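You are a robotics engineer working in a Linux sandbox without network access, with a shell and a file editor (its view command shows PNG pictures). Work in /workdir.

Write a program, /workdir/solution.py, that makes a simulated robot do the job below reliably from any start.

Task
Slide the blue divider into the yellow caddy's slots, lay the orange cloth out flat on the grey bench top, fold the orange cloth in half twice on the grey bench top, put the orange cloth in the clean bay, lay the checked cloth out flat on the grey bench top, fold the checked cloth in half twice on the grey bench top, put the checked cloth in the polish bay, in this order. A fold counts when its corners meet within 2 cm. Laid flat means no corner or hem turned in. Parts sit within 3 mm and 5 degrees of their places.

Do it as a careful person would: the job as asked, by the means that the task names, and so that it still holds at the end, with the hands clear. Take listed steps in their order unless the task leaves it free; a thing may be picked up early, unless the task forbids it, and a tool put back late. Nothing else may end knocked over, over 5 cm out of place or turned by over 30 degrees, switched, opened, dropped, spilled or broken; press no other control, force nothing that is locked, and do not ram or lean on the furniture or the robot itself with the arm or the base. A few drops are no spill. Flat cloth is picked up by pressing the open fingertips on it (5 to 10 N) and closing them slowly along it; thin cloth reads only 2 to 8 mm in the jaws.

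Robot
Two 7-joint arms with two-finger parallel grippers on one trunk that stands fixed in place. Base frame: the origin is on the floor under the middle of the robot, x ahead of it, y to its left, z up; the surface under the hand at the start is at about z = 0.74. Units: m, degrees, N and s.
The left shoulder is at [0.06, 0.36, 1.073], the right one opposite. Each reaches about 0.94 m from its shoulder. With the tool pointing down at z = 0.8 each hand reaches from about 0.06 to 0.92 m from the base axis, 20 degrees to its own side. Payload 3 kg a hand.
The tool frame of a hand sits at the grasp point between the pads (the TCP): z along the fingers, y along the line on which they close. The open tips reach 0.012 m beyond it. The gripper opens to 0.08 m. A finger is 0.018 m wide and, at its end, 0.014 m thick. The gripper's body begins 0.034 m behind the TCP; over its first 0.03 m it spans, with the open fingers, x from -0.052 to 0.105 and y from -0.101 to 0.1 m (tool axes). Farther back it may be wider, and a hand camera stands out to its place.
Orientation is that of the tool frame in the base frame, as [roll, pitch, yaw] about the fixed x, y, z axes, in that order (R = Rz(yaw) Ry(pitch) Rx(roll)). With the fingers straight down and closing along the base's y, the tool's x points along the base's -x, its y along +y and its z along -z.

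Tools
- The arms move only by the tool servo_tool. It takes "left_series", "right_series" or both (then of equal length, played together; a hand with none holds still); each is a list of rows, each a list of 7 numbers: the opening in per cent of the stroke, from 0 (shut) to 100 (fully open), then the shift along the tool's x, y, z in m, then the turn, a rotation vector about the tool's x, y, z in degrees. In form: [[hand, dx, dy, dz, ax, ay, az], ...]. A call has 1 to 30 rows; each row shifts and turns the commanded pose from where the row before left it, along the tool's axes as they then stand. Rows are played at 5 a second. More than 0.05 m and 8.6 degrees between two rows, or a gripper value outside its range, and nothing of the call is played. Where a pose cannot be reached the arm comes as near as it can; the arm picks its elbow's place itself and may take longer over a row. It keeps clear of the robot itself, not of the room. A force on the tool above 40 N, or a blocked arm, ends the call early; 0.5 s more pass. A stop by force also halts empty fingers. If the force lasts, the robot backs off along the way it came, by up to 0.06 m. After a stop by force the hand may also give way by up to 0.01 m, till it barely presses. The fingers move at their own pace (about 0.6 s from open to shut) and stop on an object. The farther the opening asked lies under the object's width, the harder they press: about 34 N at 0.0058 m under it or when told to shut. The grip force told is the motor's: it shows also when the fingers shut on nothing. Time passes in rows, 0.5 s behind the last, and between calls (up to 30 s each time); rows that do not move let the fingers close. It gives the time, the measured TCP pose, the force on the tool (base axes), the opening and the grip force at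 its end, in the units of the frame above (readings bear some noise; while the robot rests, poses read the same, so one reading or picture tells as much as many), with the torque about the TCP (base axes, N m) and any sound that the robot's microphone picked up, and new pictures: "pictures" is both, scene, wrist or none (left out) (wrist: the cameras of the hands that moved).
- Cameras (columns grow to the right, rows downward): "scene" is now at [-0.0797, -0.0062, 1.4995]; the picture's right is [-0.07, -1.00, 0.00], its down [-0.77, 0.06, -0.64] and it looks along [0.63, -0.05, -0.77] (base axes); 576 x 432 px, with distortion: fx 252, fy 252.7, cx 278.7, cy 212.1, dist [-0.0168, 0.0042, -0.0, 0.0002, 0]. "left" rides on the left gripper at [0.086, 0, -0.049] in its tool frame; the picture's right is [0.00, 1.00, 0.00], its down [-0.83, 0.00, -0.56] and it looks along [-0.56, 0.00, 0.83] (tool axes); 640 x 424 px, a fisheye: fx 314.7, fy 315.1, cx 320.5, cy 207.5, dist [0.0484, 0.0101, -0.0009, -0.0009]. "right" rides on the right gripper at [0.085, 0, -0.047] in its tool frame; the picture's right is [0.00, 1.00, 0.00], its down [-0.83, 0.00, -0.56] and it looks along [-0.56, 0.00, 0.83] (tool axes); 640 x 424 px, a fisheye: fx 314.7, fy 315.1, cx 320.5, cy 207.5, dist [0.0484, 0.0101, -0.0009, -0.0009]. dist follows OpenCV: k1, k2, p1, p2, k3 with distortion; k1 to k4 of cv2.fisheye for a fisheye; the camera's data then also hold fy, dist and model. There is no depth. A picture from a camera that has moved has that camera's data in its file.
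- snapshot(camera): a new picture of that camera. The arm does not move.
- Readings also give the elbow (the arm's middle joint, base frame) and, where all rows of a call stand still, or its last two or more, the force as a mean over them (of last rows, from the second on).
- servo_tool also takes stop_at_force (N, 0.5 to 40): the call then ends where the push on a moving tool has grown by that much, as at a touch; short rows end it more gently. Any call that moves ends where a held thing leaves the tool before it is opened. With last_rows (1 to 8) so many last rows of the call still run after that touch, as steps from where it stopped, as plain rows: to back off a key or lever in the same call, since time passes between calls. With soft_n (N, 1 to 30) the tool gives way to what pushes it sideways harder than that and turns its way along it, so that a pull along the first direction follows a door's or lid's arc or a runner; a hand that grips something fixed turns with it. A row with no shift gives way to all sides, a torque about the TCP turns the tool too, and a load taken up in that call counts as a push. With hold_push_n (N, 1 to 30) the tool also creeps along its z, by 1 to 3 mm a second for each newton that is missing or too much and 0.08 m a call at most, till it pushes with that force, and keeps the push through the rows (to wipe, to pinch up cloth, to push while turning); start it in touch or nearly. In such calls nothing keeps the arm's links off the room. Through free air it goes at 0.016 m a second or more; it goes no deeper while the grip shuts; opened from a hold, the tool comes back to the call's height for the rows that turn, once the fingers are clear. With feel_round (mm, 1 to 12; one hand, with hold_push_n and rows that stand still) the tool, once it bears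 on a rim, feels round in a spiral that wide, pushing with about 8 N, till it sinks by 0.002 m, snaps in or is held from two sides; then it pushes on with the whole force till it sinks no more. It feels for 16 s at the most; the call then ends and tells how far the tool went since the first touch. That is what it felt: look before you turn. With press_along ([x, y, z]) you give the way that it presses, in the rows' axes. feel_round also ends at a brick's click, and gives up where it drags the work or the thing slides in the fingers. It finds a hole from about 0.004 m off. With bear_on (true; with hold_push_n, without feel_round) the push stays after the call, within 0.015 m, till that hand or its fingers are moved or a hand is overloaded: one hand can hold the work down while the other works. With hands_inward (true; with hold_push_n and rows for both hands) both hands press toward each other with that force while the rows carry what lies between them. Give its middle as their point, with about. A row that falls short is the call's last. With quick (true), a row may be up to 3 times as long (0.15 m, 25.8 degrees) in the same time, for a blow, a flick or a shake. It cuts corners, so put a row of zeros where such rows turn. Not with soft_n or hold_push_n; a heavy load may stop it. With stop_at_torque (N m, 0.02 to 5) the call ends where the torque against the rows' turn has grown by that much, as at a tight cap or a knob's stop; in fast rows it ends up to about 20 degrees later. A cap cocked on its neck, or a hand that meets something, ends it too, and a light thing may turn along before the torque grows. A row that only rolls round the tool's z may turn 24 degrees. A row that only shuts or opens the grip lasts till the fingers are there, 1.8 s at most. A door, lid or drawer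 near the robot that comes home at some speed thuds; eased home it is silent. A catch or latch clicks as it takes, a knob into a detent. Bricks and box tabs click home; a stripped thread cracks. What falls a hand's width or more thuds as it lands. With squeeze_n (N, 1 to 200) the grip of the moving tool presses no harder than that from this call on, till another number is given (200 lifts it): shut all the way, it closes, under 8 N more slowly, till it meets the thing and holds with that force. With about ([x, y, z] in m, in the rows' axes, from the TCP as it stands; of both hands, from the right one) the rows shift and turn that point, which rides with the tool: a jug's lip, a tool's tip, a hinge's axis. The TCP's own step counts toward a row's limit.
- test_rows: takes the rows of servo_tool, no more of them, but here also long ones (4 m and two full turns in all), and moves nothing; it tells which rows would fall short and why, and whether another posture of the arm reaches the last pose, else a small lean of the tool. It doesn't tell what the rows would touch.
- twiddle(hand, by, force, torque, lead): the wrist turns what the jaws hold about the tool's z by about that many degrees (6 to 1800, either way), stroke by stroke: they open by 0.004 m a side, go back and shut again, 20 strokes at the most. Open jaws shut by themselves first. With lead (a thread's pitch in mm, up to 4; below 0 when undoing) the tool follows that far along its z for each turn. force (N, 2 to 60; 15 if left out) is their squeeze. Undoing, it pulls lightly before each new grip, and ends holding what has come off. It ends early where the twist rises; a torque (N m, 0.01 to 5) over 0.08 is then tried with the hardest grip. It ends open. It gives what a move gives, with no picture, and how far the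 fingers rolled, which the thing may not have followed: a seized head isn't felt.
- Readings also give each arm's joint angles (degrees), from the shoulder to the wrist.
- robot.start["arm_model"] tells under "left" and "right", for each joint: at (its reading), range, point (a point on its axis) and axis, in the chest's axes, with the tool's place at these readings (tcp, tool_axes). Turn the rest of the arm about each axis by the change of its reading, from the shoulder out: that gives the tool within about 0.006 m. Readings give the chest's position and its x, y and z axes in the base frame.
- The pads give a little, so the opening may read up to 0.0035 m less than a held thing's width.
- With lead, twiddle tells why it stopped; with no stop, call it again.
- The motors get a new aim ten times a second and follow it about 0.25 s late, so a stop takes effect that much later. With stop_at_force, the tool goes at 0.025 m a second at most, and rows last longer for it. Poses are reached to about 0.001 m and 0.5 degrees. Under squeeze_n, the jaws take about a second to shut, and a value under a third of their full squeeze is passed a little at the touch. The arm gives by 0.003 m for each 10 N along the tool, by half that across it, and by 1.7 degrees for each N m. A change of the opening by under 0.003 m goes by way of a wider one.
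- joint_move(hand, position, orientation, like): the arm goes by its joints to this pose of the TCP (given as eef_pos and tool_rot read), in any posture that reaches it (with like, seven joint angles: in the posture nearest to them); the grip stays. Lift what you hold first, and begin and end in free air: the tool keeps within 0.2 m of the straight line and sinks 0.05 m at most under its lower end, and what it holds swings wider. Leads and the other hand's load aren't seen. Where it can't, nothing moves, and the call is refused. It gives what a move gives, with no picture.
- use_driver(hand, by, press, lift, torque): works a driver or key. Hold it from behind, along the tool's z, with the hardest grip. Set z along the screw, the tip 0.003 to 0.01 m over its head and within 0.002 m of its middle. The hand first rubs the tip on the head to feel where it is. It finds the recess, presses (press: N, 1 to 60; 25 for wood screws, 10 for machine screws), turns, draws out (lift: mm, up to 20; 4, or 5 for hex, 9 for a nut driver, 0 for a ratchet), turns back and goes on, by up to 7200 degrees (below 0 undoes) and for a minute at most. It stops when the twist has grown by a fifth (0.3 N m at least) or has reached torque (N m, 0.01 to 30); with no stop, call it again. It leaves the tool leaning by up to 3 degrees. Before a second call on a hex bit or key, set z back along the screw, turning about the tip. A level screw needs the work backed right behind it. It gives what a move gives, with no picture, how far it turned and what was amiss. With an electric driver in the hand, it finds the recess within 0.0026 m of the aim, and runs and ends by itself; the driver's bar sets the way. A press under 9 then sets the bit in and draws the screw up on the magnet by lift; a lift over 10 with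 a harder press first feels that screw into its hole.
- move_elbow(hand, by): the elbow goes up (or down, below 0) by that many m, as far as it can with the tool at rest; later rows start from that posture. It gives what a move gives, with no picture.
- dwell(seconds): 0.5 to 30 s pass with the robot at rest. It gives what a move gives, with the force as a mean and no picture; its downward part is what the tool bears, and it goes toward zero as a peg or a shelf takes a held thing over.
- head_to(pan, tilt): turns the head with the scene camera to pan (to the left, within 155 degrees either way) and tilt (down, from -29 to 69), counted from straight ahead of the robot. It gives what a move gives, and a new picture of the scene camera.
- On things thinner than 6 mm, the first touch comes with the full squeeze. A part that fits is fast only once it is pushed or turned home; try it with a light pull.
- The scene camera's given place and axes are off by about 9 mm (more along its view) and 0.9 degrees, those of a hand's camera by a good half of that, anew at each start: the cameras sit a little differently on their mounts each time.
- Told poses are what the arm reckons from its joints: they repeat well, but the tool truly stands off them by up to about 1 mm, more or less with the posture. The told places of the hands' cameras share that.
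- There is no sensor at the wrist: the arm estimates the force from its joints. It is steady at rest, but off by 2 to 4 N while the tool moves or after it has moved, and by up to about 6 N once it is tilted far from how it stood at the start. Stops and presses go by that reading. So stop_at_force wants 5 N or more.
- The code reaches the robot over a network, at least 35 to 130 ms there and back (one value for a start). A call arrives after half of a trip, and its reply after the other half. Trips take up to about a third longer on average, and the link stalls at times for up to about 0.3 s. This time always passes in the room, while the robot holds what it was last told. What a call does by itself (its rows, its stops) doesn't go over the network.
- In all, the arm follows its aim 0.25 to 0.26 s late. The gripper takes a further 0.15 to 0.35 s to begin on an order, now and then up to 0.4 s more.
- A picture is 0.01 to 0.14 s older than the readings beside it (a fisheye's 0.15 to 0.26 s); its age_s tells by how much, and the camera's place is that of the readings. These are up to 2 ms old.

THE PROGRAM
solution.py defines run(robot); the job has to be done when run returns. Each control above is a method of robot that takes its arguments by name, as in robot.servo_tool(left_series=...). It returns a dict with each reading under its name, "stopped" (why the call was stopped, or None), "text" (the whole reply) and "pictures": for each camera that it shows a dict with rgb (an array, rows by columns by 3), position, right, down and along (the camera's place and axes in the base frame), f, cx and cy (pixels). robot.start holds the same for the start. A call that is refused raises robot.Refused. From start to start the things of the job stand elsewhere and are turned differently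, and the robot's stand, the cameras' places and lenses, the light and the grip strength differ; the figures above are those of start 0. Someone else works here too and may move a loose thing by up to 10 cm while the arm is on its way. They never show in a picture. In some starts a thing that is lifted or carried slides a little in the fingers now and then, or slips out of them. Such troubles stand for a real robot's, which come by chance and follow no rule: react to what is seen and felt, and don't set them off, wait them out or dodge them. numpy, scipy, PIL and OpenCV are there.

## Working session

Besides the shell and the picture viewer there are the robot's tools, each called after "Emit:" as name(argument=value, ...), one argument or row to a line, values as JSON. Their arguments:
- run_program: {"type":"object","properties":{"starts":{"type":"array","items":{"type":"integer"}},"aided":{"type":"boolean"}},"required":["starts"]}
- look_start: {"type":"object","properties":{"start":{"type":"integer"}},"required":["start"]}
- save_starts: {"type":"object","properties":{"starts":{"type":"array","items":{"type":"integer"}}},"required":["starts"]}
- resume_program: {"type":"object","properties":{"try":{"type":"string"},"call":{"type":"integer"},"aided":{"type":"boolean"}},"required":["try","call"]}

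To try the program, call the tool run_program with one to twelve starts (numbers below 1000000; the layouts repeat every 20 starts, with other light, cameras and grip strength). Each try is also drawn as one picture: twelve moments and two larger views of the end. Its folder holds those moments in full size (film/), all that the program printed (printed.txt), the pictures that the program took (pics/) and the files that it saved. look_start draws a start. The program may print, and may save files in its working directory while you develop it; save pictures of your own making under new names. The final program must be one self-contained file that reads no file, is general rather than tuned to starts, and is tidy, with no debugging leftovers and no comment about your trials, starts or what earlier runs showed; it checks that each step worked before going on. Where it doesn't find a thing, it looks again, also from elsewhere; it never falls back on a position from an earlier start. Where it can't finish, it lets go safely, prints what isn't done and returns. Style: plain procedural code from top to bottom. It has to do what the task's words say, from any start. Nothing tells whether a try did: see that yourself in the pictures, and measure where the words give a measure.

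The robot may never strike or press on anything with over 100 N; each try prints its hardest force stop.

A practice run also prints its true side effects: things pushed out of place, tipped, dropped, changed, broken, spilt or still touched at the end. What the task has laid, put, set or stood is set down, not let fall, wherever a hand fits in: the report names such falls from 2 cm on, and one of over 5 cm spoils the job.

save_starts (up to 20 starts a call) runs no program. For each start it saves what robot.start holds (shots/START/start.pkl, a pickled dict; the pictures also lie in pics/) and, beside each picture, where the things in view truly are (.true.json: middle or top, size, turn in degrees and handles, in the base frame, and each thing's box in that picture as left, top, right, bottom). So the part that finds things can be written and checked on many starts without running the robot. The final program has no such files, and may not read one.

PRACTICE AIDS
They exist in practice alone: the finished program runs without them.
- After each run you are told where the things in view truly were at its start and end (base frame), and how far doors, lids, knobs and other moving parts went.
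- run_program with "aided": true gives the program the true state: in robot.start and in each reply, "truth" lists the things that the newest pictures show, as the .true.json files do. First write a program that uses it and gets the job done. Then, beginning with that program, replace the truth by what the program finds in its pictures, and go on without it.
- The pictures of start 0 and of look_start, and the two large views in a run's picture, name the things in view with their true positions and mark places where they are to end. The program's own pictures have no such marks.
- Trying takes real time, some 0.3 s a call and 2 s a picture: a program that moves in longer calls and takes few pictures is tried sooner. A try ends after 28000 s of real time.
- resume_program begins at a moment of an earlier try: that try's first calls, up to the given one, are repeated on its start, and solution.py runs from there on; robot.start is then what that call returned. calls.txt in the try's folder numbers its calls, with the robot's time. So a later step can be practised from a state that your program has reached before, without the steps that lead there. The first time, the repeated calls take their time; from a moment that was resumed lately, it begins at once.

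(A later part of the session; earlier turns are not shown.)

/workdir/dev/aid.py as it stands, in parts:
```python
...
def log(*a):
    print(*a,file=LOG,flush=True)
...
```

```bash
cd /workdir; cat dev/t_av.py; cat dev/t_pr.py; ls runs | tail -30; ls runs/062_start126 | head -50
```

```text
import sys,glob,pickle,numpy as np,cv2,collections
G={}; exec(''.join(l for f in sorted(glob.glob('/workdir/src/[0-8]*.py')) for l in open(f) if '#DEV' not in l),G); W=G['W']
rows=[r for r in pickle.load(open('/workdir/dev/rounds.pkl','rb')) if r['kind'] in 'PD' and r['share']<0.75]
C=collections.Counter(); H=[]
for r in rows:
    p=pickle.load(open(r['d']+'/top%s.pkl'%r['n'],'rb')); W.update(p['W']); o=p['outline']
    tips=np.array([t for t,_ in G['tips_of'](o,None)]); D=np.linalg.norm(r['c'][:,None,:2]-tips[None],axis=2); vis=D.min(1)<0.02; k=D.argmin(1)
    prs=[(tips[k[i]],tips[k[(i+1)%4]]) for i in range(4) if vis[i] and vis[(i+1)%4] and np.linalg.norm(tips[k[i]]-tips[k[(i+1)%4]])>0.1]
    feas=any(G['tip_holds'](o,a,b,False) for a,b in prs)
    g='first' if r['n']=='03' else 'D' if r['prev']=='D' else 'P' if r['prev']=='P' else 'other'
    key=(g,'<.4' if r['share']<.4 else '>.4')
    C[key+('n',)]+=1; C[key+('any',)]+=bool(prs); C[key+('feas',)]+=feas; C[key+('got',)]+=r.get('cls')=='adjacent'; C[key+('vis',)]+=vis.sum()
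    if prs and not feas: H.append(sorted(int(G['wrap'](G['bearing'](b-a),-10,180)) for a,b in prs))
for key in sorted({k[:2] for k in C}): print(key,{x:int(C[key+(x,)]) for x in ('n','any','feas','got')},'visible %.1f'%(C[key+('vis',)]/C[key+('n',)]))
print(H)
# table of P rounds: which true corners were picked and what came of it
import sys,re,glob,json,os,pickle,numpy as np,cv2
rows=[]
for run in sys.argv[1].split(','):
  for f in sorted(glob.glob('/workdir/runs/%s_start*/log.txt'%run)):
    L=open(f).read().split('\n'); d=os.path.dirname(f); cur=None; prev='-'; 
    for l in L:
        t=l.strip()
        if t.startswith('look'): n=t[4:6]
        if t.startswith('seen'): c=np.array(json.loads(re.search(r'(\[\[.*?\]\])',t).group(1)))/1000
        if t.startswith('state'):
            sh=float(t.split()[3])
            if cur: cur['after']=sh; rows.append(cur)
            prev=cur['kind'] if cur else '-'; cur=dict(d=d,n=n,name=t.split()[1],share=sh,c=c,kind='?',prev=prev,w=[],stop=False)
        if cur is None: continue
        if t.startswith('pair score'):
            p=[np.array(x.split(),float) for x in re.findall(r'\[([^\]]*)\]',t)]; cur.update(kind='P',picks=p[:2],score=float(t.split()[2]),fingers='True' in t)
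        if t.startswith('draw '): cur.update(kind='D',picks=[np.array(re.findall(r'\[([^\]]*)\]',t)[0].split(),float)])
        if t.startswith('hem '): cur['kind']='H'+t[4]
        if t.startswith('slide'): cur['kind']='S'
        if t.startswith('turn'): cur['kind']='T'
        if t.startswith('taut'): cur['taut']=float(t.split()[1])
        if t.startswith('pinch'): cur['w']=[float(x) for x in re.findall(r' w([\d.]+)',t)]
        if t.startswith(('FOLD_FIRST','ORANGE')): cur=None
pickle.dump(rows,open('/workdir/dev/rounds.pkl','wb'))
import collections
T=collections.defaultdict(list)
for r in rows:
    if r['kind']!='P': continue
    D=np.linalg.norm(r['c'][None,:,:2]-np.array(r['picks'])[:,None],axis=2); k=D.argmin(1); ok=D.min(1)<0.025
    r['cls']=('adjacent' if (k[0]-k[1])%2 else 'diagonal') if ok.all() else 'one' if ok.any() else 'none'
    T[('<.33' if r['share']<.33 else '<.5' if r['share']<.5 else '<.75' if r['share']<.75 else 'big',r['cls'])].append(r['after'])
pickle.dump(rows,open('/workdir/dev/rounds.pkl','wb'))
for k in sorted(T): print(k,len(T[k]),'mean %.2f'%np.mean(T[k]),'>.72: %.2f'%np.mean(np.array(T[k])>.72),np.round(100*np.sort(T[k])).astype(int).tolist())
print('D ->',np.round(100*np.sort([r['after'] for r in rows if r['kind']=='D' and r['name']=='checked'])).astype(int).tolist())
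045_start122
045_start123
046_start111
047_start111
048_start111
049_start111
050_start111
051_start111
052_start111
053_start111
054_start111
055_start111
056_start111
057_start111
058_start111
059_start111
060_start111
061_start111
062_start124
062_start125
062_start126
062_start127
062_start128
062_start129
062_start130
062_start131
062_start132
062_start133
062_start134
062_start135
calls.txt
film
film.png
log.txt
pics
printed.txt
solution.py
top01.pkl
top01.png
top02.pkl
top02.png
top03.pkl
top03.png
top04.pkl
top04.png
top05.pkl
top05.png
top06.pkl
top06.png
top07.pkl
top07.png
top08.pkl
top08.png
top09.pkl
top09.png
top10.pkl
top10.png
top11.pkl
top11.png
top12.pkl
top12.png
top13.pkl
top13.png
top14.pkl
top14.png
top15.pkl
top15.png
top16.pkl
top16.png
top17.pkl
top17.png
top18.pkl
top18.png
top19.pkl
top19.png
top20.pkl
top20.png
top21.pkl
top21.png
top22.pkl
```

```bash
cd /workdir; for d in runs/04[4-9]_start111 runs/05*_start111 runs/06[01]_start111 runs/062_start12[456]; do echo $d $(stat -c '%y' $d/solution.py | cut -c12-19) $(stat -c '%y' $d/log.txt | cut -c12-19) $(grep -o 't=[0-9]*([0-9]*)' $d/log.txt | sed -n '1p;$p' | tr '\n' ' '); done
```

```text
runs/044_start111 02:27:11 02:30:01 t=247(13) t=272(169)
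runs/046_start111 03:51:03 03:54:18 t=274(123) t=297(182)
runs/047_start111 03:56:00 03:57:10 t=274(3) t=297(57)
runs/048_start111 03:57:39 03:58:47 t=274(4) t=297(56)
runs/049_start111 04:01:20 04:02:35 t=274(3) t=297(63)
runs/050_start111 04:03:03 04:04:17 t=274(4) t=297(60)
runs/051_start111 04:10:22 04:13:32 t=267(87) t=311(189)
runs/052_start111 04:15:57 04:18:34 t=274(44) t=299(123)
runs/053_start111 04:19:10 04:20:41 t=274(4) t=299(65)
runs/054_start111 04:22:44 04:24:17 t=274(3) t=303(79)
runs/055_start111 04:25:59 04:27:49 t=274(4) t=299(78)
runs/056_start111 04:28:26 04:31:27 t=274(5) t=301(130)
runs/057_start111 04:36:43 04:37:38 t=274(5) t=290(52)
runs/058_start111 04:41:25 04:45:19 t=274(5) t=311(170)
runs/059_start111 04:47:06 04:50:13 t=274(5) t=306(127)
runs/060_start111 04:54:10 04:55:46 t=290(95) t=290(95)
runs/061_start111 04:56:43 05:00:40 t=267(35) t=313(216)
runs/062_start124 05:02:50 05:42:57 t=37(80) t=906(2401)
runs/062_start125 05:02:04 05:45:47 t=37(83) t=906(2621)
runs/062_start126 05:02:51 05:36:25 t=38(84) t=709(2014)
```

```bash
cd /workdir; python3 dev/t_line.py 062 2>&1 | cut -c1-420; ls runs/*/top*.pkl | wc -l
```

```text
124  ##DIVIDER 52##^[3.7] 3:.28P[2/4.4]^~!^~^~ 4:.20P[2.6/3.3] 5:.33P[2/2.6] 6:.57Pf[2/2.6] 7:.77[2/9]H2 8:.74S 9:.98 <F1[2/2] 10:ok11> <F2~[3.7]d[4.4] 11:ok9>[3.0][3.7] STOWED14 ##ORANGE 382## 12:.18D[4.8] 13:.21Pf^[4.1/3.3] 14:.43P[3.0/6] 15:.82T3 16:.81[2/2.6]H0 17:.69S 18:.62P[2/2] 19:.93^[2.6/2]H0 20:.76S 21:.69P[2.6/3.0] 22:.76[2/2]H2 23:.77S 24:.96[2/2]H0 25:.76S 26:.70D[3.3] 27:.36Pf[2/2.6] 28:.67Pf[2/2] 29:.

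125  ##DIVIDER 52##[4.6] 3:.29P[2/2] 4:.92[2.6/2]H0 5:.76S 6:.78[4.6/2.9]H2 7:.54S*~ 8:.59S 9:.99 <F1[2/2] 10:ok12> <F2[2.9]d[3.8] 11:ok10>[2.6][3.8] STOWED16 ##ORANGE 358## 12:.17D[4.1] 13:.23P[4.6/3.2] 14:.50Pf^[3.8/2] 15:.51P[6/2.9] 16:.60P[4.6/2] 17:.65Pf[3.2/3.2] 18:.68Pf[2/2] 19:.82[10/2]H2 20:.84S 21:.98 <F1[2/2] 22:ok17> <F2^[3.2]d[4.1] 23:BAD15> U.26D[4.1] 25:.29Pf[10/2] 26:.37Pf[2/2] 27:.36P[2.6/3.2] 28:.43

126  ##DIVIDER 54##[8] 3:.29P^[2/2] 4:.90T3 5:.93[2/2]H0 6:.70S 7:.97 <F1[2/2] 8:ok6> <F2[6]d[3.9] 9:ok10>[5.1][4.4] STOWED12 ##ORANGE 318## 10:.17D[8] 11:.21P[3.7/2.8] 12:.61Pf[3.9/2] 13:.71Pf[0/2] 14:.70Pf[7/1]! 15:.71P[13/3.0] 16:.69P[2.8/2] 17:.77T1 18:.77[2/2.8]H2 19:.80S 20:.97 <F1[2/2] 21:ok4> <F2[8]R 22:ok4>[3.2]d[5.1] 23:ok11>[3.9][4.4] STOWED14 ##CHECKED 709## t=709 

127  ##DIVIDER 55##[6] 3:.28P[2/3.2]^~! 4:.16P[5.4/6] 5:.52D[11] 6:.42P[3.1/9] 7:.74[8/2]H2 8:.73S 9:.97[2/5.2]H0 10:.72S 11:.99 <F1[2/2] 12:ok4> <F2[8]R 13:ok5>[8]R 14:ok5>[7]d[4.1] 15:ok9>[2][4.3] STOWED11 ##ORANGE 512## 16:.20D[4.5] 17:.23Pf[5.4/6] 18:.39Pf[7/2.7] 19:.37P^[2.9/3.1] 20:.31Pf[7/6] 21:.43P[3.4/4.9]^~! 22:.17P[5.4/10] 23:.47Pf[7/2] 24:.64P[12/4.9] 25:.67Pf^[2/2] 26:.88[3.4/2]*~!H2 27:.64P[7/11] t=921 

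128  ##DIVIDER 55##[7] 3:.28P[2.6/8]^~!^~ 4:.18P[4.6/2.9] 5:.38P[9/2.9] 6:.45P^[2.9/2.6] 7:.69P[5.3/2] 8:.69Pf*[3.7/2] 9:.60Pf^[2/2] 10:.62Pf[8/5.3] 11:.63D[10] 12:.47P[7/7] 13:.68Pf[2/7] 14:.81[2/5.1]H0 15:.75T2 16:.77[2/3.3]H2 17:.72S 18:.98[2/4.6]H0 19:.70S 20:.99^[2/2.6]H0 21:.79S 22:.78[7/6]H2 23:.54S 24:.98[2/9]H0 25:.71S 26:.98 <F1[4.8/2] 27:ok16> <F2[5.3]d[3.3] 28:BAD36> U.26D[4.4] t=891 

129  ##DIVIDER 100##[7] 3:.28P[2.7/4.8] 4:.57P[2/2] 5:.93[2/2]H0 6:.77S 7:.77[11/4.8]H2 8:.83S 9:.97[2/5.0]H0 10:.70S 11:.97[2/5.0]H0 12:.71S 13:.98 <F1[4.0/5.0] 14:ok15> <F2[7]d[3.6] 15:BAD23> U.26D[7] 17:.24Pf[8/2] 18:.27Pf[5.0/3.8]^~! 19:.15D[9] 20:.21Pf^[4.2/5.3] 21:.19P[6/7] 22:.76[3.8/2]H0 23:.54Pf*[2/2] 24:.82^[2/2]H2 25:.72S 26:.97[5.3/2]H0 27:.69S 28:.98 <F1[2/2] 29:ok5> <F2[4.0]d[4.4] 30:ok14>[6][3.8] STOWE

130  ##DIVIDER 55##[4.8] 3:.29P~^[2/3.0] 4:.52P[2.9/2] 5:.88*[2.6/2]H2 6:.77S 7:.98 <F1[2.8/2.8] 8:ok6> <F2~[6]d[3.8] 9:ok11>[3.5][4.7] STOWED12 ##ORANGE 358## 10:.17D[4.4] 11:.20P[2/8] 12:.72^[2.6/2]H2 13:.74S*~ 14:.95S 15:.98[3.2/10]H0 16:.72S 17:.99 <F1[2/2] 18:ok9> <F2[5.0]d[4.0] 19:BAD13> U.26D[4.7] 21:.35P[3.4/2] 22:.47P[2.9/2] 23:.52Pf^[2/2] 24:.50Pf^[2/2] 25:.85[4.4/4.4]H2 26:.77S 27:.99 <F1[2/2] 28:ok7> <F2~

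131  ##DIVIDER 79##[4.6] 3:.29P~[2/3.4] 4:.42P[2/2] 5:.94[2/2]H0 6:.77S 7:.78^[3.0/2.9]H2 8:.65S 9:.98 <F1[2/2] 10:ok6> <F2[3.3]d[3.3] 11:BAD12> U.25D[3.0] 13:.42Pf[2/2] 14:.40Pf[2/2.9] 15:.41Pf^^[3.2/2] 16:.72P[2.9/2.9] 17:.74^[2/2]H2 18:.77S 19:.98 <F1[2/2] 20:ok8> <F2[3.4]d[3.7] 21:BAD12> U.25D[4.3] 23:.24Pf[3.3/2]~ 24:.20P[10/4.3]~ 25:.28Pf[5.1/2.9] 26:.29Pf^[4.6/3.3] 27:.35P^[3.4/2] 28:.45P[2/2] 29:.95[2/2]H0 t=

132  ##DIVIDER 51##[7] 3:.28P[3.0/8]^~!^~^~ 4:.25P**^[2/2.7] 5:.41P^[3.0/3.0] 6:.71Pf[2/2] 7:.88^[2/2]H2 8:.78S 9:.98 <F1[2/2] 10:ok8> <F2[6]d[3.8] 11:ok9>[5.3][4.6] STOWED18 ##ORANGE 397## 12:.20D[4.6] 13:.33P[7/0] 14:.35P[7/2] 15:.43Pf[8/2] FETCH[4.9]~ 17:.21P^^[3.0/2.7] 18:.31P[2/8] 19:.53Pf[2/2] 20:.59P[4.9/8]! 21:.16D[10]~! 22:.17Pf[2/3.0] 23:.69Pf[2/3.0] 24:.75[7/2]H0 25:.66S 26:.57P[9/2.7] 27:.85T3 28:.85[10/2

133  ##DIVIDER 53##[4.9] 3:.28P~^^[2/2.8] 4:.51P[2.8/2] 5:.97[7/2]H0 6:.73S 7:.99 <F1[2/2] 8:ok4> <F2[3.4]d[4.0] 9:ok14>[3.2][3.8] STOWED25 ##ORANGE 345## 10:.22D[3.8] 11:.21P***[3.1/2] 12:.62Pf[7/2] 13:.86[2/5.0]H2 14:.77S 15:.98T1 16:.96[2/2]H0 17:.74S 18:1.00 <F1[2/2] 19:ok4> <F2[3.4]d[3.8] 20:BAD62> U.29D[3.4] 22:.36Pf[10/2] 23:.61P[3.5/2] 24:.77[2/4.7]H2 25:.78S 26:.95T1 27:.95[2/2]H0 28:.74S 29:.99 <F1[2/2] 30:

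134  ##DIVIDER 56##[4.8] 3:.29P^[2.7/2] 4:.83[2/2]H2 5:.78S 6:.97[3.0/2.7]H0 7:.70S*~ 8:.70S 9:.99 <F1[2/2] 10:ok5> <F2[3.6]d[4.8] 11:ok13>[3.9][3.7] STOWED15 ##ORANGE 364## 12:.18D^[6] 13:.25Pf[3.9/2] 14:.75^[2/10]H2 15:.74S 16:.97^[2/2]H0 17:.69S 18:.97 <F1[2/2] 19:ok4> <F2[3.6]d[4.0] 20:BAD12> U.26D[5.0] 22:.29Pf[4.0/2.7] 23:.29P[3.0/2] 24:.32P[7/0] 25:.33Pf[3.2/4.6] 26:.34P[10/2]^~! 27:.31Pf[3.6/3.7] 28:.36D[2] 2

135  ##DIVIDER 55##[4.8] 3:.28P~[10/3.5] 4:.38P[2/2] 5:.94[2/2]H0 6:.78S 7:.79[11/3.0]H2 8:.54S 9:.99 <F1[2/2] 10:ok5> <F2[3.0]d[3.7] 11:ok17>[3.0][3.2] STOWED10 ##ORANGE 385## 12:.23D[4.6] 13:.29P[3.2/2.8] 14:.41P[11/2] 15:.58Pf^[3.2/2] 16:.73Pf[3.7/2.8] 17:.71Pf[4.6/2] 18:.69D[3.0] 19:.48P[3.2/1] 20:.61P^[2/2] 21:.63P^^[2.8/2] 22:.94[2/2]H0 23:.83S 24:.75[2/3.0]H2 25:.52D[4.8] 26:.33P**[2/3.2] 27:.28P[2/3.2] 28:.29

1729
```

```bash
cd /workdir; cat dev/mont.py | head -40; python3 - <<'E'
import cv2,numpy as np
rows=[]
for st,ns in ((125,(3,4,5,6)),(129,(4,5,6,7)),(131,(4,5,6,7)),(135,(4,5,6,7)),(133,(4,5,6,7))):
    r=[]
    for n in ns:
        im=cv2.imread('runs/062_start%d/top%02d.png'%(st,n)); im=cv2.resize(im,None,fx=0.75,fy=0.75); cv2.putText(im,'%d:%d'%(st,n),(3,14),0,0.5,(255,255,255),1); r.append(im)
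    rows.append(np.hstack(r))
cv2.imwrite('view/m.png',np.vstack(rows))
E
```

```text
import sys, glob, cv2, numpy as np, os
def mont(files, out, cols=3, w=640):
    ims=[]
    for f in files:
        im=cv2.imread(f) if isinstance(f,str) else f
        h=int(w*0.6625)
        s=min(w/im.shape[1],h/im.shape[0])
        im=cv2.resize(im,None,fx=s,fy=s,interpolation=cv2.INTER_AREA if s<1 else cv2.INTER_CUBIC)
        c=np.zeros((h,w,3),np.uint8); c[:im.shape[0],:im.shape[1]]=im[:h,:w]
        if isinstance(f,str): cv2.putText(c,os.path.basename(f)[:-4],(5,18),0,0.55,(0,255,255),1)
        ims.append(c)
    while len(ims)%cols: ims.append(np.zeros_like(ims[0]))
    cv2.imwrite(out,np.vstack([np.hstack(ims[i:i+cols]) for i in range(0,len(ims),cols)]))
if __name__=="__main__":
    a=sys.argv[1].split(":"); d=glob.glob("/workdir/runs/%03d_start%s"%(int(a[0]),a[1] if len(a)>1 else "*"))[0]
    files=sorted(glob.glob(d+'/pics/*.png'))
    cols=int(os.environ.get('C',3)); w=int(os.environ.get('W',640))
    if len(sys.argv)>2:
        keep=[]
        for a in sys.argv[2:]:
            if '-' in a and a[0].isdigit():
                lo,hi=map(int,a.split('-')); keep+=[f for f in files if lo<=int(os.path.basename(f)[:3])<=hi]
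            elif a.isdigit(): keep+=[f for f in files if int(os.path.basename(f)[:3])==int(a)]
            else: keep+=sorted(glob.glob(d+'/'+a))
        files=keep
    mont(files,'/workdir/view/m.png',cols,w); print(len(files))
```

View /workdir/view/m.png

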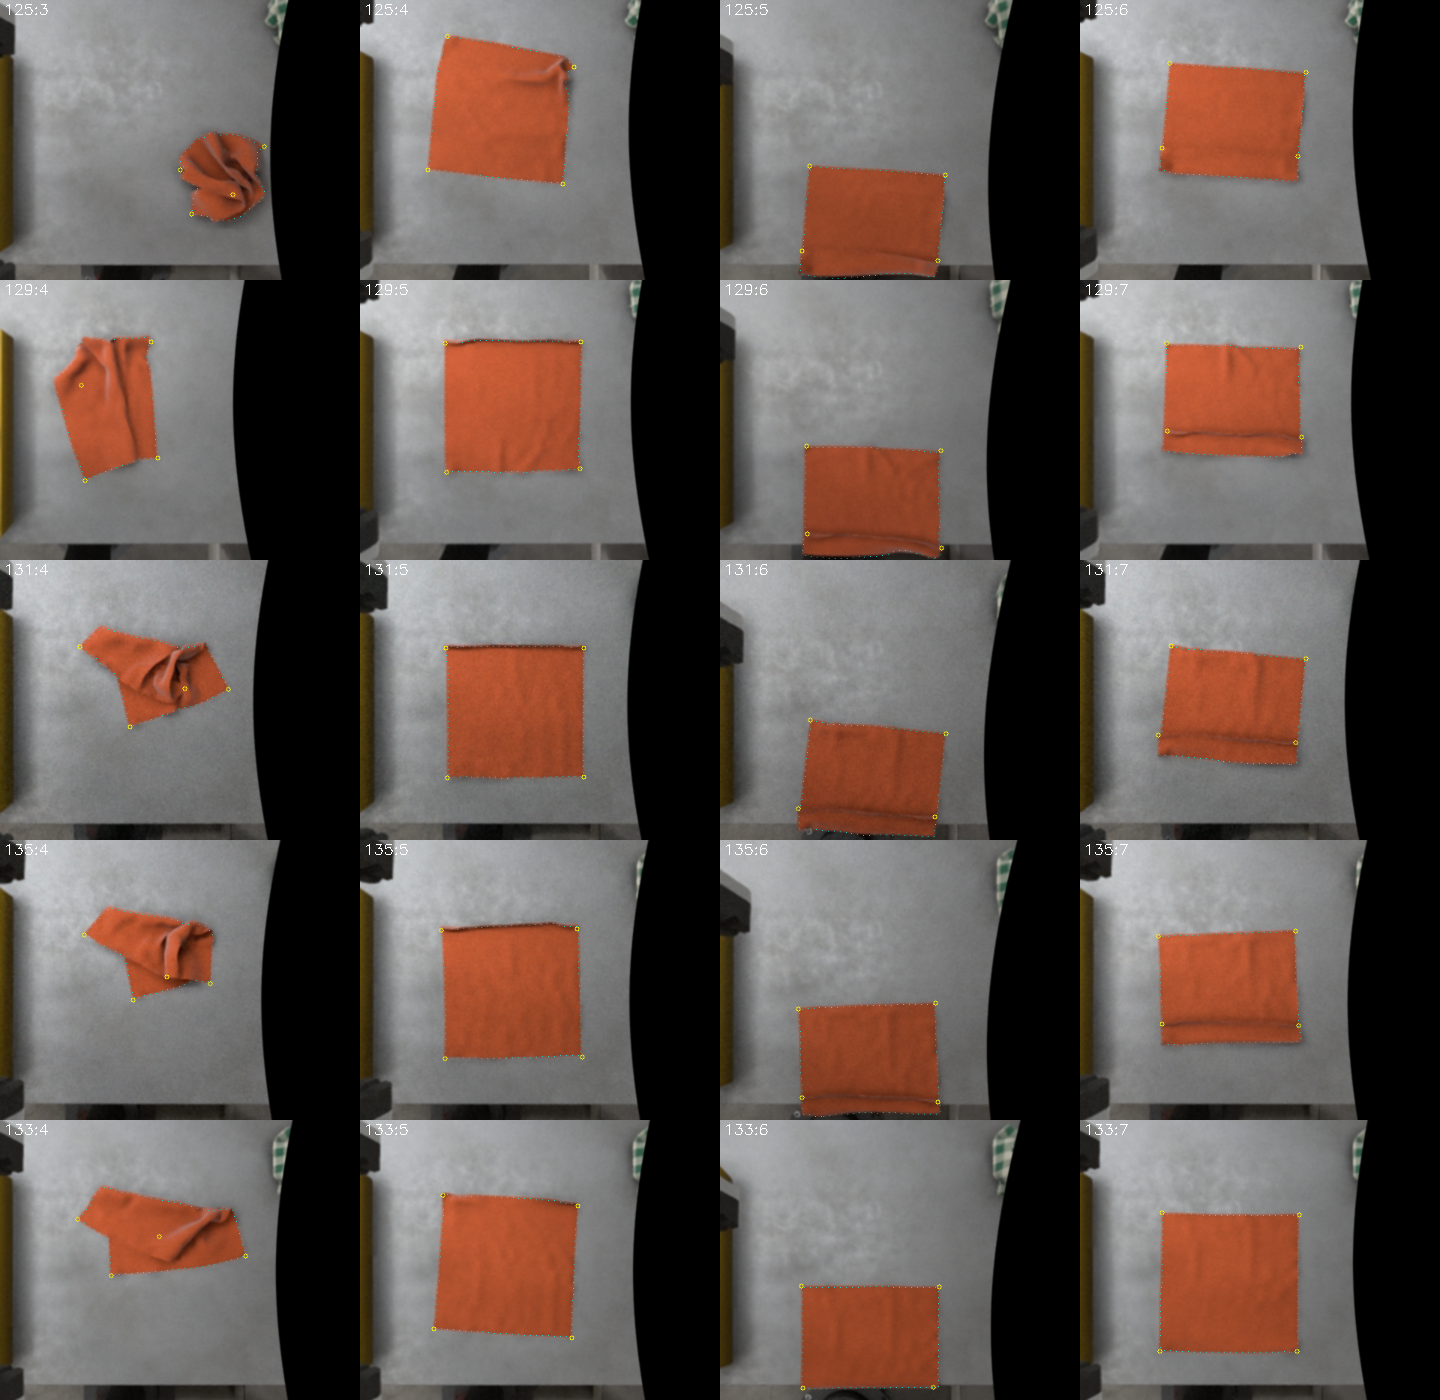

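```bash
cd /workdir; grep -n "FOLD_SECOND" runs/062_start133/log.txt; awk '/FOLD_SECOND checked True/{f=1} f{print; n++} n>26{exit}' runs/062_start133/log.txt | cut -c1-260; echo; awk '/FOLD_SECOND orange True/{f=1} f{print; n++} n>22{exit}' runs/062_start133/log.txt | cut -c1-260
```

```text
79:FOLD_SECOND orange True
189:FOLD_SECOND checked True
286:FOLD_SECOND checked True
FOLD_SECOND checked True
touch #254 t=608(1633) | L [0.5029, -0.1005, 0.7562] F[-2.5, 1.1, 4.1] w45.1 | R [0.5609, -0.1858, 0.7555] F[-0.8, 1.5, 1.0] w45.4 elb 0.24 [11, 33, 7, 125, 21, 28, -127]
pinch #256 t=613(1658) | R [0.5627, -0.1856, 0.755] F[-0.1, 1.3, 11.9] w3.4 elb 0.24 [10, 33, 7, 125, 21, 28, -127]
    gathered che [[613, -17, 741], [388, -176, 741], [390, -176, 744], [611, -15, 742]] open 0.48 top 0.758 sides [276, 4, 273, 3]
dragged #258 t=615(1670) | L [0.5201, -0.125, 0.7605] F[-0.8, 0.0, 1.1] w40.1 | R [0.5761, -0.2113, 0.7797] F[0.2, 1.0, 0.5] w3.4 elb 0.22 [8, 31, 6, 124, 19, 33, -128]
    dragged che [[626, -47, 741], [405, -194, 741], [408, -194, 744], [623, -46, 742]] open 0.46 top 0.782 sides [265, 4, 261, 3]
pinch #260 t=620(1690) | L [0.52, -0.1258, 0.7602] F[-0.6, -0.8, 1.5] w3.8 elb 0.22 [8, 31, 6, 124, 19, 33, -128]
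    closed che [[601, -48, 741], [406, -196, 741], [408, -197, 743], [599, -47, 741]] open 0.44 top 0.782 sides [245, 3, 243, 2]
hoisted #262 t=622(1703) | L [0.5196, -0.1252, 0.8924] F[-0.3, -1.3, 0.1] w3.8 | R [0.5783, -0.2106, 0.8935] F[-0.8, 1.6, 0.1] w3.4 elb 0.21 [5, 17, 8, 123, 20, 49, -126]
    hang che [[509, -114, 767], [515, -135, 741], [538, -154, 754], [531, -111, 773]] open 0.11 top 0.897 sides [34, 33, 48, 23]
out #264 t=625(1727) | L [0.3111, -0.003, 0.8072] F[-0.3, 0.0, 0.7] w3.7 | R [0.3103, -0.1073, 0.8062] F[1.2, 1.2, 0.2] w3.4 elb 0.25 [18, 14, 17, 149, 36, 45, -91]
laid #265 t=628(1743) | L [0.5304, -0.003, 0.7821] F[-1.4, -1.5, 0.8] w3.7 | R [0.5303, -0.1082, 0.7813] F[-0.5, 0.8, 0.4] w3.4 elb 0.26 [14, 39, 8, 107, 21, 63, -87]
look20 #269 t=633(1762) elb 0.28 [37, 12, 10, 93, -18, 93, -41]
    seen che [[424, 28, 745], [388, -6, 742], [404, -31, 744], [429, 26, 743]] open 0.3 top 0.759 sides [50, 30, 62, 6]
FOLDED False blunt 27 stray 21 quad [159. 136. 134. 165.] PAIRS [ 6. 30. 50. 52. 62. 62.]
look21 #271 t=635(1765) elb 0.27 [38, 9, 11, 97, -17, 92, -39]
    seen che [[424, 28, 745], [388, -6, 742], [404, -31, 744], [429, 26, 743]] open 0.3 top 0.759 sides [50, 30, 62, 6]
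unfold 0.29
draw [ 0.418 -0.022] 60
touch #273 t=641(1771) | R [0.4181, -0.0215, 0.7554] F[-0.9, -0.8, 8.8] w49.9 elb 0.33 [39, 29, 4, 136, -7, 15, -12]
pinch #274 t=645(1792) | R [0.4194, -0.0204, 0.7555] F[0.6, -0.6, 14.0] w3.4 elb 0.33 [39, 29, 4, 136, -7, 15, -12]
look22 #281 t=659(1831) elb 0.27 [45, 10, -10, 96, -18, 88, -52]
    seen che [[501, -153, 742], [567, 15, 741], [573, 11, 742], [515, -108, 744]] open 0.36 top 0.774 sides [181, 7, 132, 47]
state checked share 0.36 stalled 0 open 0.36
pair score 1.69 fingers True [0.646 0.019] [ 0.603 -0.214] off true [ 73. 119.]
touch #283 t=665(1837) | L [0.6223, 0.0045, 0.7555] F[-0.6, -1.0, 5.6] w39.7 | R [0.5876, -0.1903, 0.7543] F[-0.1, 2.3, 4.6] w39.8 elb 0.29 [28, 35, -8, 123, 12, 22, -71]
pinch #284 t=670(1848) | L [0.6224, 0.0042, 0.7551] F[-2.6, -0.6, 10.9] w10.3 | R [0.588, -0.1905, 0.7541] F[-0.4, 2.2, 6.3] w2.5 elb 0.28 [27, 35, -8, 123, 13, 22, -71]

FOLD_SECOND orange True
touch #119 t=271(586) | L [0.5034, -0.1022, 0.7562] F[-0.8, -0.2, 4.2] w44.8 | R [0.5614, -0.1856, 0.7556] F[1.4, 0.9, 0.6] w44.6 elb 0.22 [5, 34, 11, 125, 16, 28, -124]
pinch #121 t=276(599) | R [0.5635, -0.1853, 0.7554] F[0.8, -0.1, 11.5] w3.4 elb 0.22 [5, 34, 11, 124, 15, 28, -124]
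    gathered ora [[388, -178, 741], [611, -16, 741], [611, -17, 743], [393, -178, 742]] open 0.49 top 0.755 sides [276, 2, 271, 5]
dragged #123 t=278(606) | L [0.5207, -0.1274, 0.7598] F[-0.1, 0.0, 0.0] w39.8 | R [0.5771, -0.2105, 0.7803] F[0.3, 1.2, -0.5] w3.4 elb 0.21 [2, 31, 11, 124, 14, 33, -126]
    dragged ora [[407, -182, 741], [608, -40, 741], [608, -42, 743], [412, -183, 743]] open 0.45 top 0.781 sides [246, 3, 241, 5]
pinch #125 t=283(620) | L [0.5203, -0.1265, 0.7606] F[0.7, -0.1, -0.2] w4.0 elb 0.21 [2, 31, 11, 124, 14, 33, -126]
    closed ora [[416, -169, 741], [596, -42, 741], [596, -45, 743], [422, -170, 743]] open 0.42 top 0.781 sides [220, 4, 214, 6]
hoisted #127 t=285(629) | L [0.5208, -0.1256, 0.893] F[0.9, -1.7, -0.4] w4.0 | R [0.5786, -0.21, 0.8921] F[-0.4, 1.1, -0.3] w3.4 elb 0.20 [-2, 18, 14, 123, 17, 48, -126]
    hang ora [[520, -109, 763], [518, -103, 766], [528, -109, 777], [520, -117, 774]] open 0.1 top 0.909 sides [7, 16, 12, 14]
out #129 t=288(643) | L [0.3117, -0.004, 0.8086] F[-0.9, -2.5, 1.4] w4.0 | R [0.3107, -0.107, 0.8085] F[-1.1, 2.6, 0.1] w3.4 elb 0.24 [11, 14, 23, 149, 34, 45, -90]
laid #130 t=290(652) | L [0.5297, -0.0039, 0.7817] F[-0.3, -0.9, 1.5] w4.0 | R [0.5301, -0.1056, 0.7812] F[-2.4, 1.7, -0.4] w3.4 elb 0.25 [10, 40, 12, 107, 18, 62, -86]
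look09 #134 t=296(664) elb 0.28 [33, 12, 15, 93, -19, 93, -40]
    seen ora [[419, 27, 744], [424, 32, 743], [430, 29, 741], [426, 18, 746]] open 0.27 top 0.758 sides [7, 7, 13, 12]
FOLDED True blunt 5 stray 3 quad [136. 137. 139. 142.] PAIRS [ 7.  7. 12. 12. 13. 14.]
touch #138 t=305(674) | R [0.5394, -0.1081, 0.7548] F[-0.6, 1.1, 3.9] w44.2 elb 0.30 [29, 33, -1, 126, 5, 21, -17]
pinch #139 t=309(688) | R [0.5273, -0.0923, 0.7546] F[2.1, -2.7, 11.8] w3.2 elb 0.30 [31, 33, -1, 127, 5, 20, -14]
pinch #143 t=322(728) | L [0.5131, 0.0108, 0.7969] F[-0.2, -1.3, 0.9] w3.8 elb 0.29 [41, 17, -1, 136, 2, 22, -3]
    edge ora [[417, 26, 743], [423, 30, 743], [428, 28, 741], [425, 17, 746]] open 0.12 top 0.846 sides [7, 6, 12, 12]
over bay #148 t=333(771) | L [0.6849, 0.4183, 0.8819] F[-1.3, -0.9, 0.2] w3.7 elb 0.20 [19, 8, -13, 127, 3, 45, -77]
    hang ora [[729, 426, 755], [737, 426, 758], [734, 413, 764], [718, 426, 765]] open 0.06 top 0.898 sides [9, 15, 21, 15]
in bay #150 t=338(793) | L [0.6855, 0.2112, 0.7699] F[0.5, 0.8, 2.4] w3.8 elb 0.20 [19, 8, -13, 127, 3, 45, -77]
    stowed ora [[736, 314, 748], [743, 310, 748], [745, 303, 747], [721, 309, 750]] open 0.27 top 0.762 sides [8, 7, 25, 16]
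```

```bash
cd /workdir; for r in 035 045 062; do python3 dev/t_line.py $r 2>&1 | grep -o '<F1[^>]*>\( <F2[^>]*>\)\?' | sed 's/ [0-9]*:/ /g' | tr '\n' ';' ; echo; done
```

```text
<F1[2/2] ok7> <F2[3.6/4.9] BAD73>;<F1[2/2] ok16> <F2[3.7/3.7] BAD184>;<F1[2/2] ok3> <F2^[2/3.7]R ok6>;<F1[3.3/2] ok7> <F2[2/3.3]R ok5>;<F1[2/3.0] ok10> <F2^[2/4.8]R ok10>;<F1[2/8]R .93H2*[2/2] .73S .98 <F1[6/3.2]R .93H2**[2/2] .73S .98 <F1[2/2] ok14> <F2[6/7]R ok22>;<F1[2/2] ok11> <F2[2/5.3]R ok14>;<F1[5.3/2] BAD32>;<F1^[2/2] BAD32>;<F1[2/2] ok4> <F2[3.4/4.1] BAD88>;<F1[2/2] ok7> <F2^[2.7/5.1]R ok9>;<F1[10/2]R .94H2^*[2/2] .74S .96 <F1[10/2]R .94H2*[2/2] .73S .95 <F1^[2/2] ok7> <F2[3.1/4.6] BAD74>;<F1[2/2] ok6> <F2^[2/3.3]R ok11>;<F1[2/2] ok6> <F2[2/3.5]R ok12>;<F1[2/2] ok9> <F2[3.6/4.7] BAD74>;<F1[2/2] ok5> <F2[4.0/3.9] ok12>;<F1[2/2] ok8> <F2[2/3.7]R ok11>;<F1[2/2] ok12> <F2[3.7/2]R ok11>;<F1[2/2] BAD28>;<F1[2/2] ok3> <F2[2/2.9]R BAD6>;<F1[2/2] ok5> <F2^[2/3.1]R ok8>;<F1[2/2] BAD29>;<F1[2/2] BAD29>;
<F1[2/2] ok6> <F2~ ok6>;<F1[2/2] ok5> <F2~ ok5>;<F1[2.7/2] ok6> <F2[3.8]d[3.4] BAD30>;<F1[2/2.7] ok8> <F2[3.4]d[4.9] ok20>;<F1[2.7/2.9] ok3> <F2[3.2]d[4.0]~! BAD149>;<F1[3.4/2.7] ok16> <F2[3.3]d[3.7] ok24>;<F1[2/2] ok6> <F2[7]R ok6>;<F1[2/2] ok9> <F2[5.4]d[4.6] ok11>;<F1[2/2] ok4> <F2[3.1]d[4.5] ok13>;<F1[2/2] ok3> <F2[3.4]d[3.9] ok26>;<F1[2/2] ok6> <F2[6]R ok7>;<F1[2/2] ok4> <F2[3.7]d[4.3] ok16>;<F1[2/2] ok3> <F2[3.4]d[4.2] ok13>;<F1[2/2] ok14> <F2[3.3]d[4.2] ok16>;<F1[2/2] ok4> <F2[3.4]d[4.1] ok13>;<F1[2/2] ok9> <F2[3.1]d[3.8] ok17>;<F1[2/2] ok3> <F2[3.2]d[4.0] ok10>;<F1^[2/2] ok4> <F2[3.2]d[4.0] ok14>;<F1[2/2] ok6> <F2[11]R BAD5>;
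<F1[2/2] ok11> <F2~[3.7]d[4.4] ok9>;<F1[2/2] ok12> <F2[2.9]d[3.8] ok10>;<F1[2/2] ok17> <F2^[3.2]d[4.1] BAD15>;<F1[2/2] ok6> <F2[6]d[3.9] ok10>;<F1[2/2] ok4> <F2[8]R ok4>;<F1[2/2] ok4> <F2[8]R ok5>;<F1[4.8/2] ok16> <F2[5.3]d[3.3] BAD36>;<F1[4.0/5.0] ok15> <F2[7]d[3.6] BAD23>;<F1[2/2] ok5> <F2[4.0]d[4.4] ok14>;<F1[2.8/2.8] ok6> <F2~[6]d[3.8] ok11>;<F1[2/2] ok9> <F2[5.0]d[4.0] BAD13>;<F1[2/2] ok7> <F2~^[0]R ok7>;<F1[2/2] ok6> <F2[3.3]d[3.3] BAD12>;<F1[2/2] ok8> <F2[3.4]d[3.7] BAD12>;<F1[2/2] ok8> <F2[6]d[3.8] ok9>;<F1[2/2] ok4> <F2[3.4]d[4.0] ok14>;<F1[2/2] ok4> <F2[3.4]d[3.8] BAD62>;<F1[2/2] ok4> <F2[3.6]d[4.8] BAD47>;<F1[2/2] ok5> <F2[3.6]d[4.8] ok13>;<F1[2/2] ok4> <F2[3.6]d[4.0] BAD12>;<F1[2/2] ok5> <F2[3.0]d[3.7] ok17>;
```

```bash
cd /workdir; cat > dev/t_f6.py <<'E'
import sys,re,glob,json,numpy as np
def C(l): return np.array(json.loads(re.search(r'(\[\[.*?\]\])',l).group(1)),float)
for run in sys.argv[1].split(','):
  for f in sorted(glob.glob('/workdir/runs/%s_start*/log.txt'%run)):
    L=open(f).read().split('\n'); st=re.search(r'start(\d+)',f).group(1); on=False; S={}
    for i,l in enumerate(L):
        t=l.strip()
        if t.startswith('FOLD_SECOND') and 'True' in t: on=True; S={}; nm=t.split()[1]
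        if not on: continue
        if t.startswith('seen') : S['seen']=C(l)
        if t.startswith('touch'):
            P=[np.array(json.loads(x))*1000 for x in re.findall(r'[LR] (\[.*?\])',t)]; S={'L':P[0],'R':P[1]}
        if t.startswith('pinch'): S.setdefault('w',[]).append(re.findall(r' w([\d.]+)',t)[0])
        for k in ('gathered','dragged','closed','hang'):
            if t.startswith(k+' '+nm[:3]): S[k]=C(l)
        if t.startswith('FOLDED') and 'hang' in S:
            V=(S['L']-S['R'])[:2]; V/=np.linalg.norm(V); U=np.array([V[1],-V[0]])
            g=S['gathered']; u=(g[:,:2]-S['L'][:2])@U; far=u>0
            def d(k):
                c=S[k][:,:2]-S['L'][:2]; return '%s u %+4.0f %+4.0f v %+3.0f %+3.0f'%(k[:4],(c[far]@U).mean(),(c[~far]@U).mean(),(c[far]@V).mean(),(c[~far]@V).mean())
            h=S['hang']
            print(run,st,nm[:3],S['w'],'|',' | '.join(d(k) for k in ('gathered','dragged','closed')),'| hang %2.0f'%max(np.linalg.norm(a-b) for a in h for b in h),re.search(r'PAIRS \[(.*)\]',l).group(1).split()[-1]); on=False
E
python3 dev/t_f6.py 045,062
```

```text
045 112 ora ['3.5', '4.4'] | gath u +136 -133 v  +7  +8 | drag u +113 -117 v  -4  -2 | clos u +107 -104 v  -3  +1 | hang 41 12.
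045 112 che ['3.7', '4.8'] | gath u +136 -136 v +10  +1 | drag u +110 -121 v  -1  -8 | clos u  +99 -109 v  +1  -4 | hang 22 16.
045 113 ora ['3.8', '3.4'] | gath u +137 -137 v +11  +5 | drag u +125 -130 v -15 -14 | clos u +116 -117 v -11  -7 | hang 33 30.
045 113 ora ['3.4', '4.9'] | gath u +136 -135 v  +7 +10 | drag u +118 -119 v  -6  -3 | clos u  +98 -109 v  -1  -1 | hang 24 20.Traceback (most recent call last):
  File "/workdir/dev/t_f6.py", line 12, in <module>
    P=[np.array(json.loads(x))*1000 for x in re.findall(r'[LR] (\[.*?\])',t)]; S={'L':P[0],'R':P[1]}
                                                                                               ~^^^
IndexError: list index out of range
```

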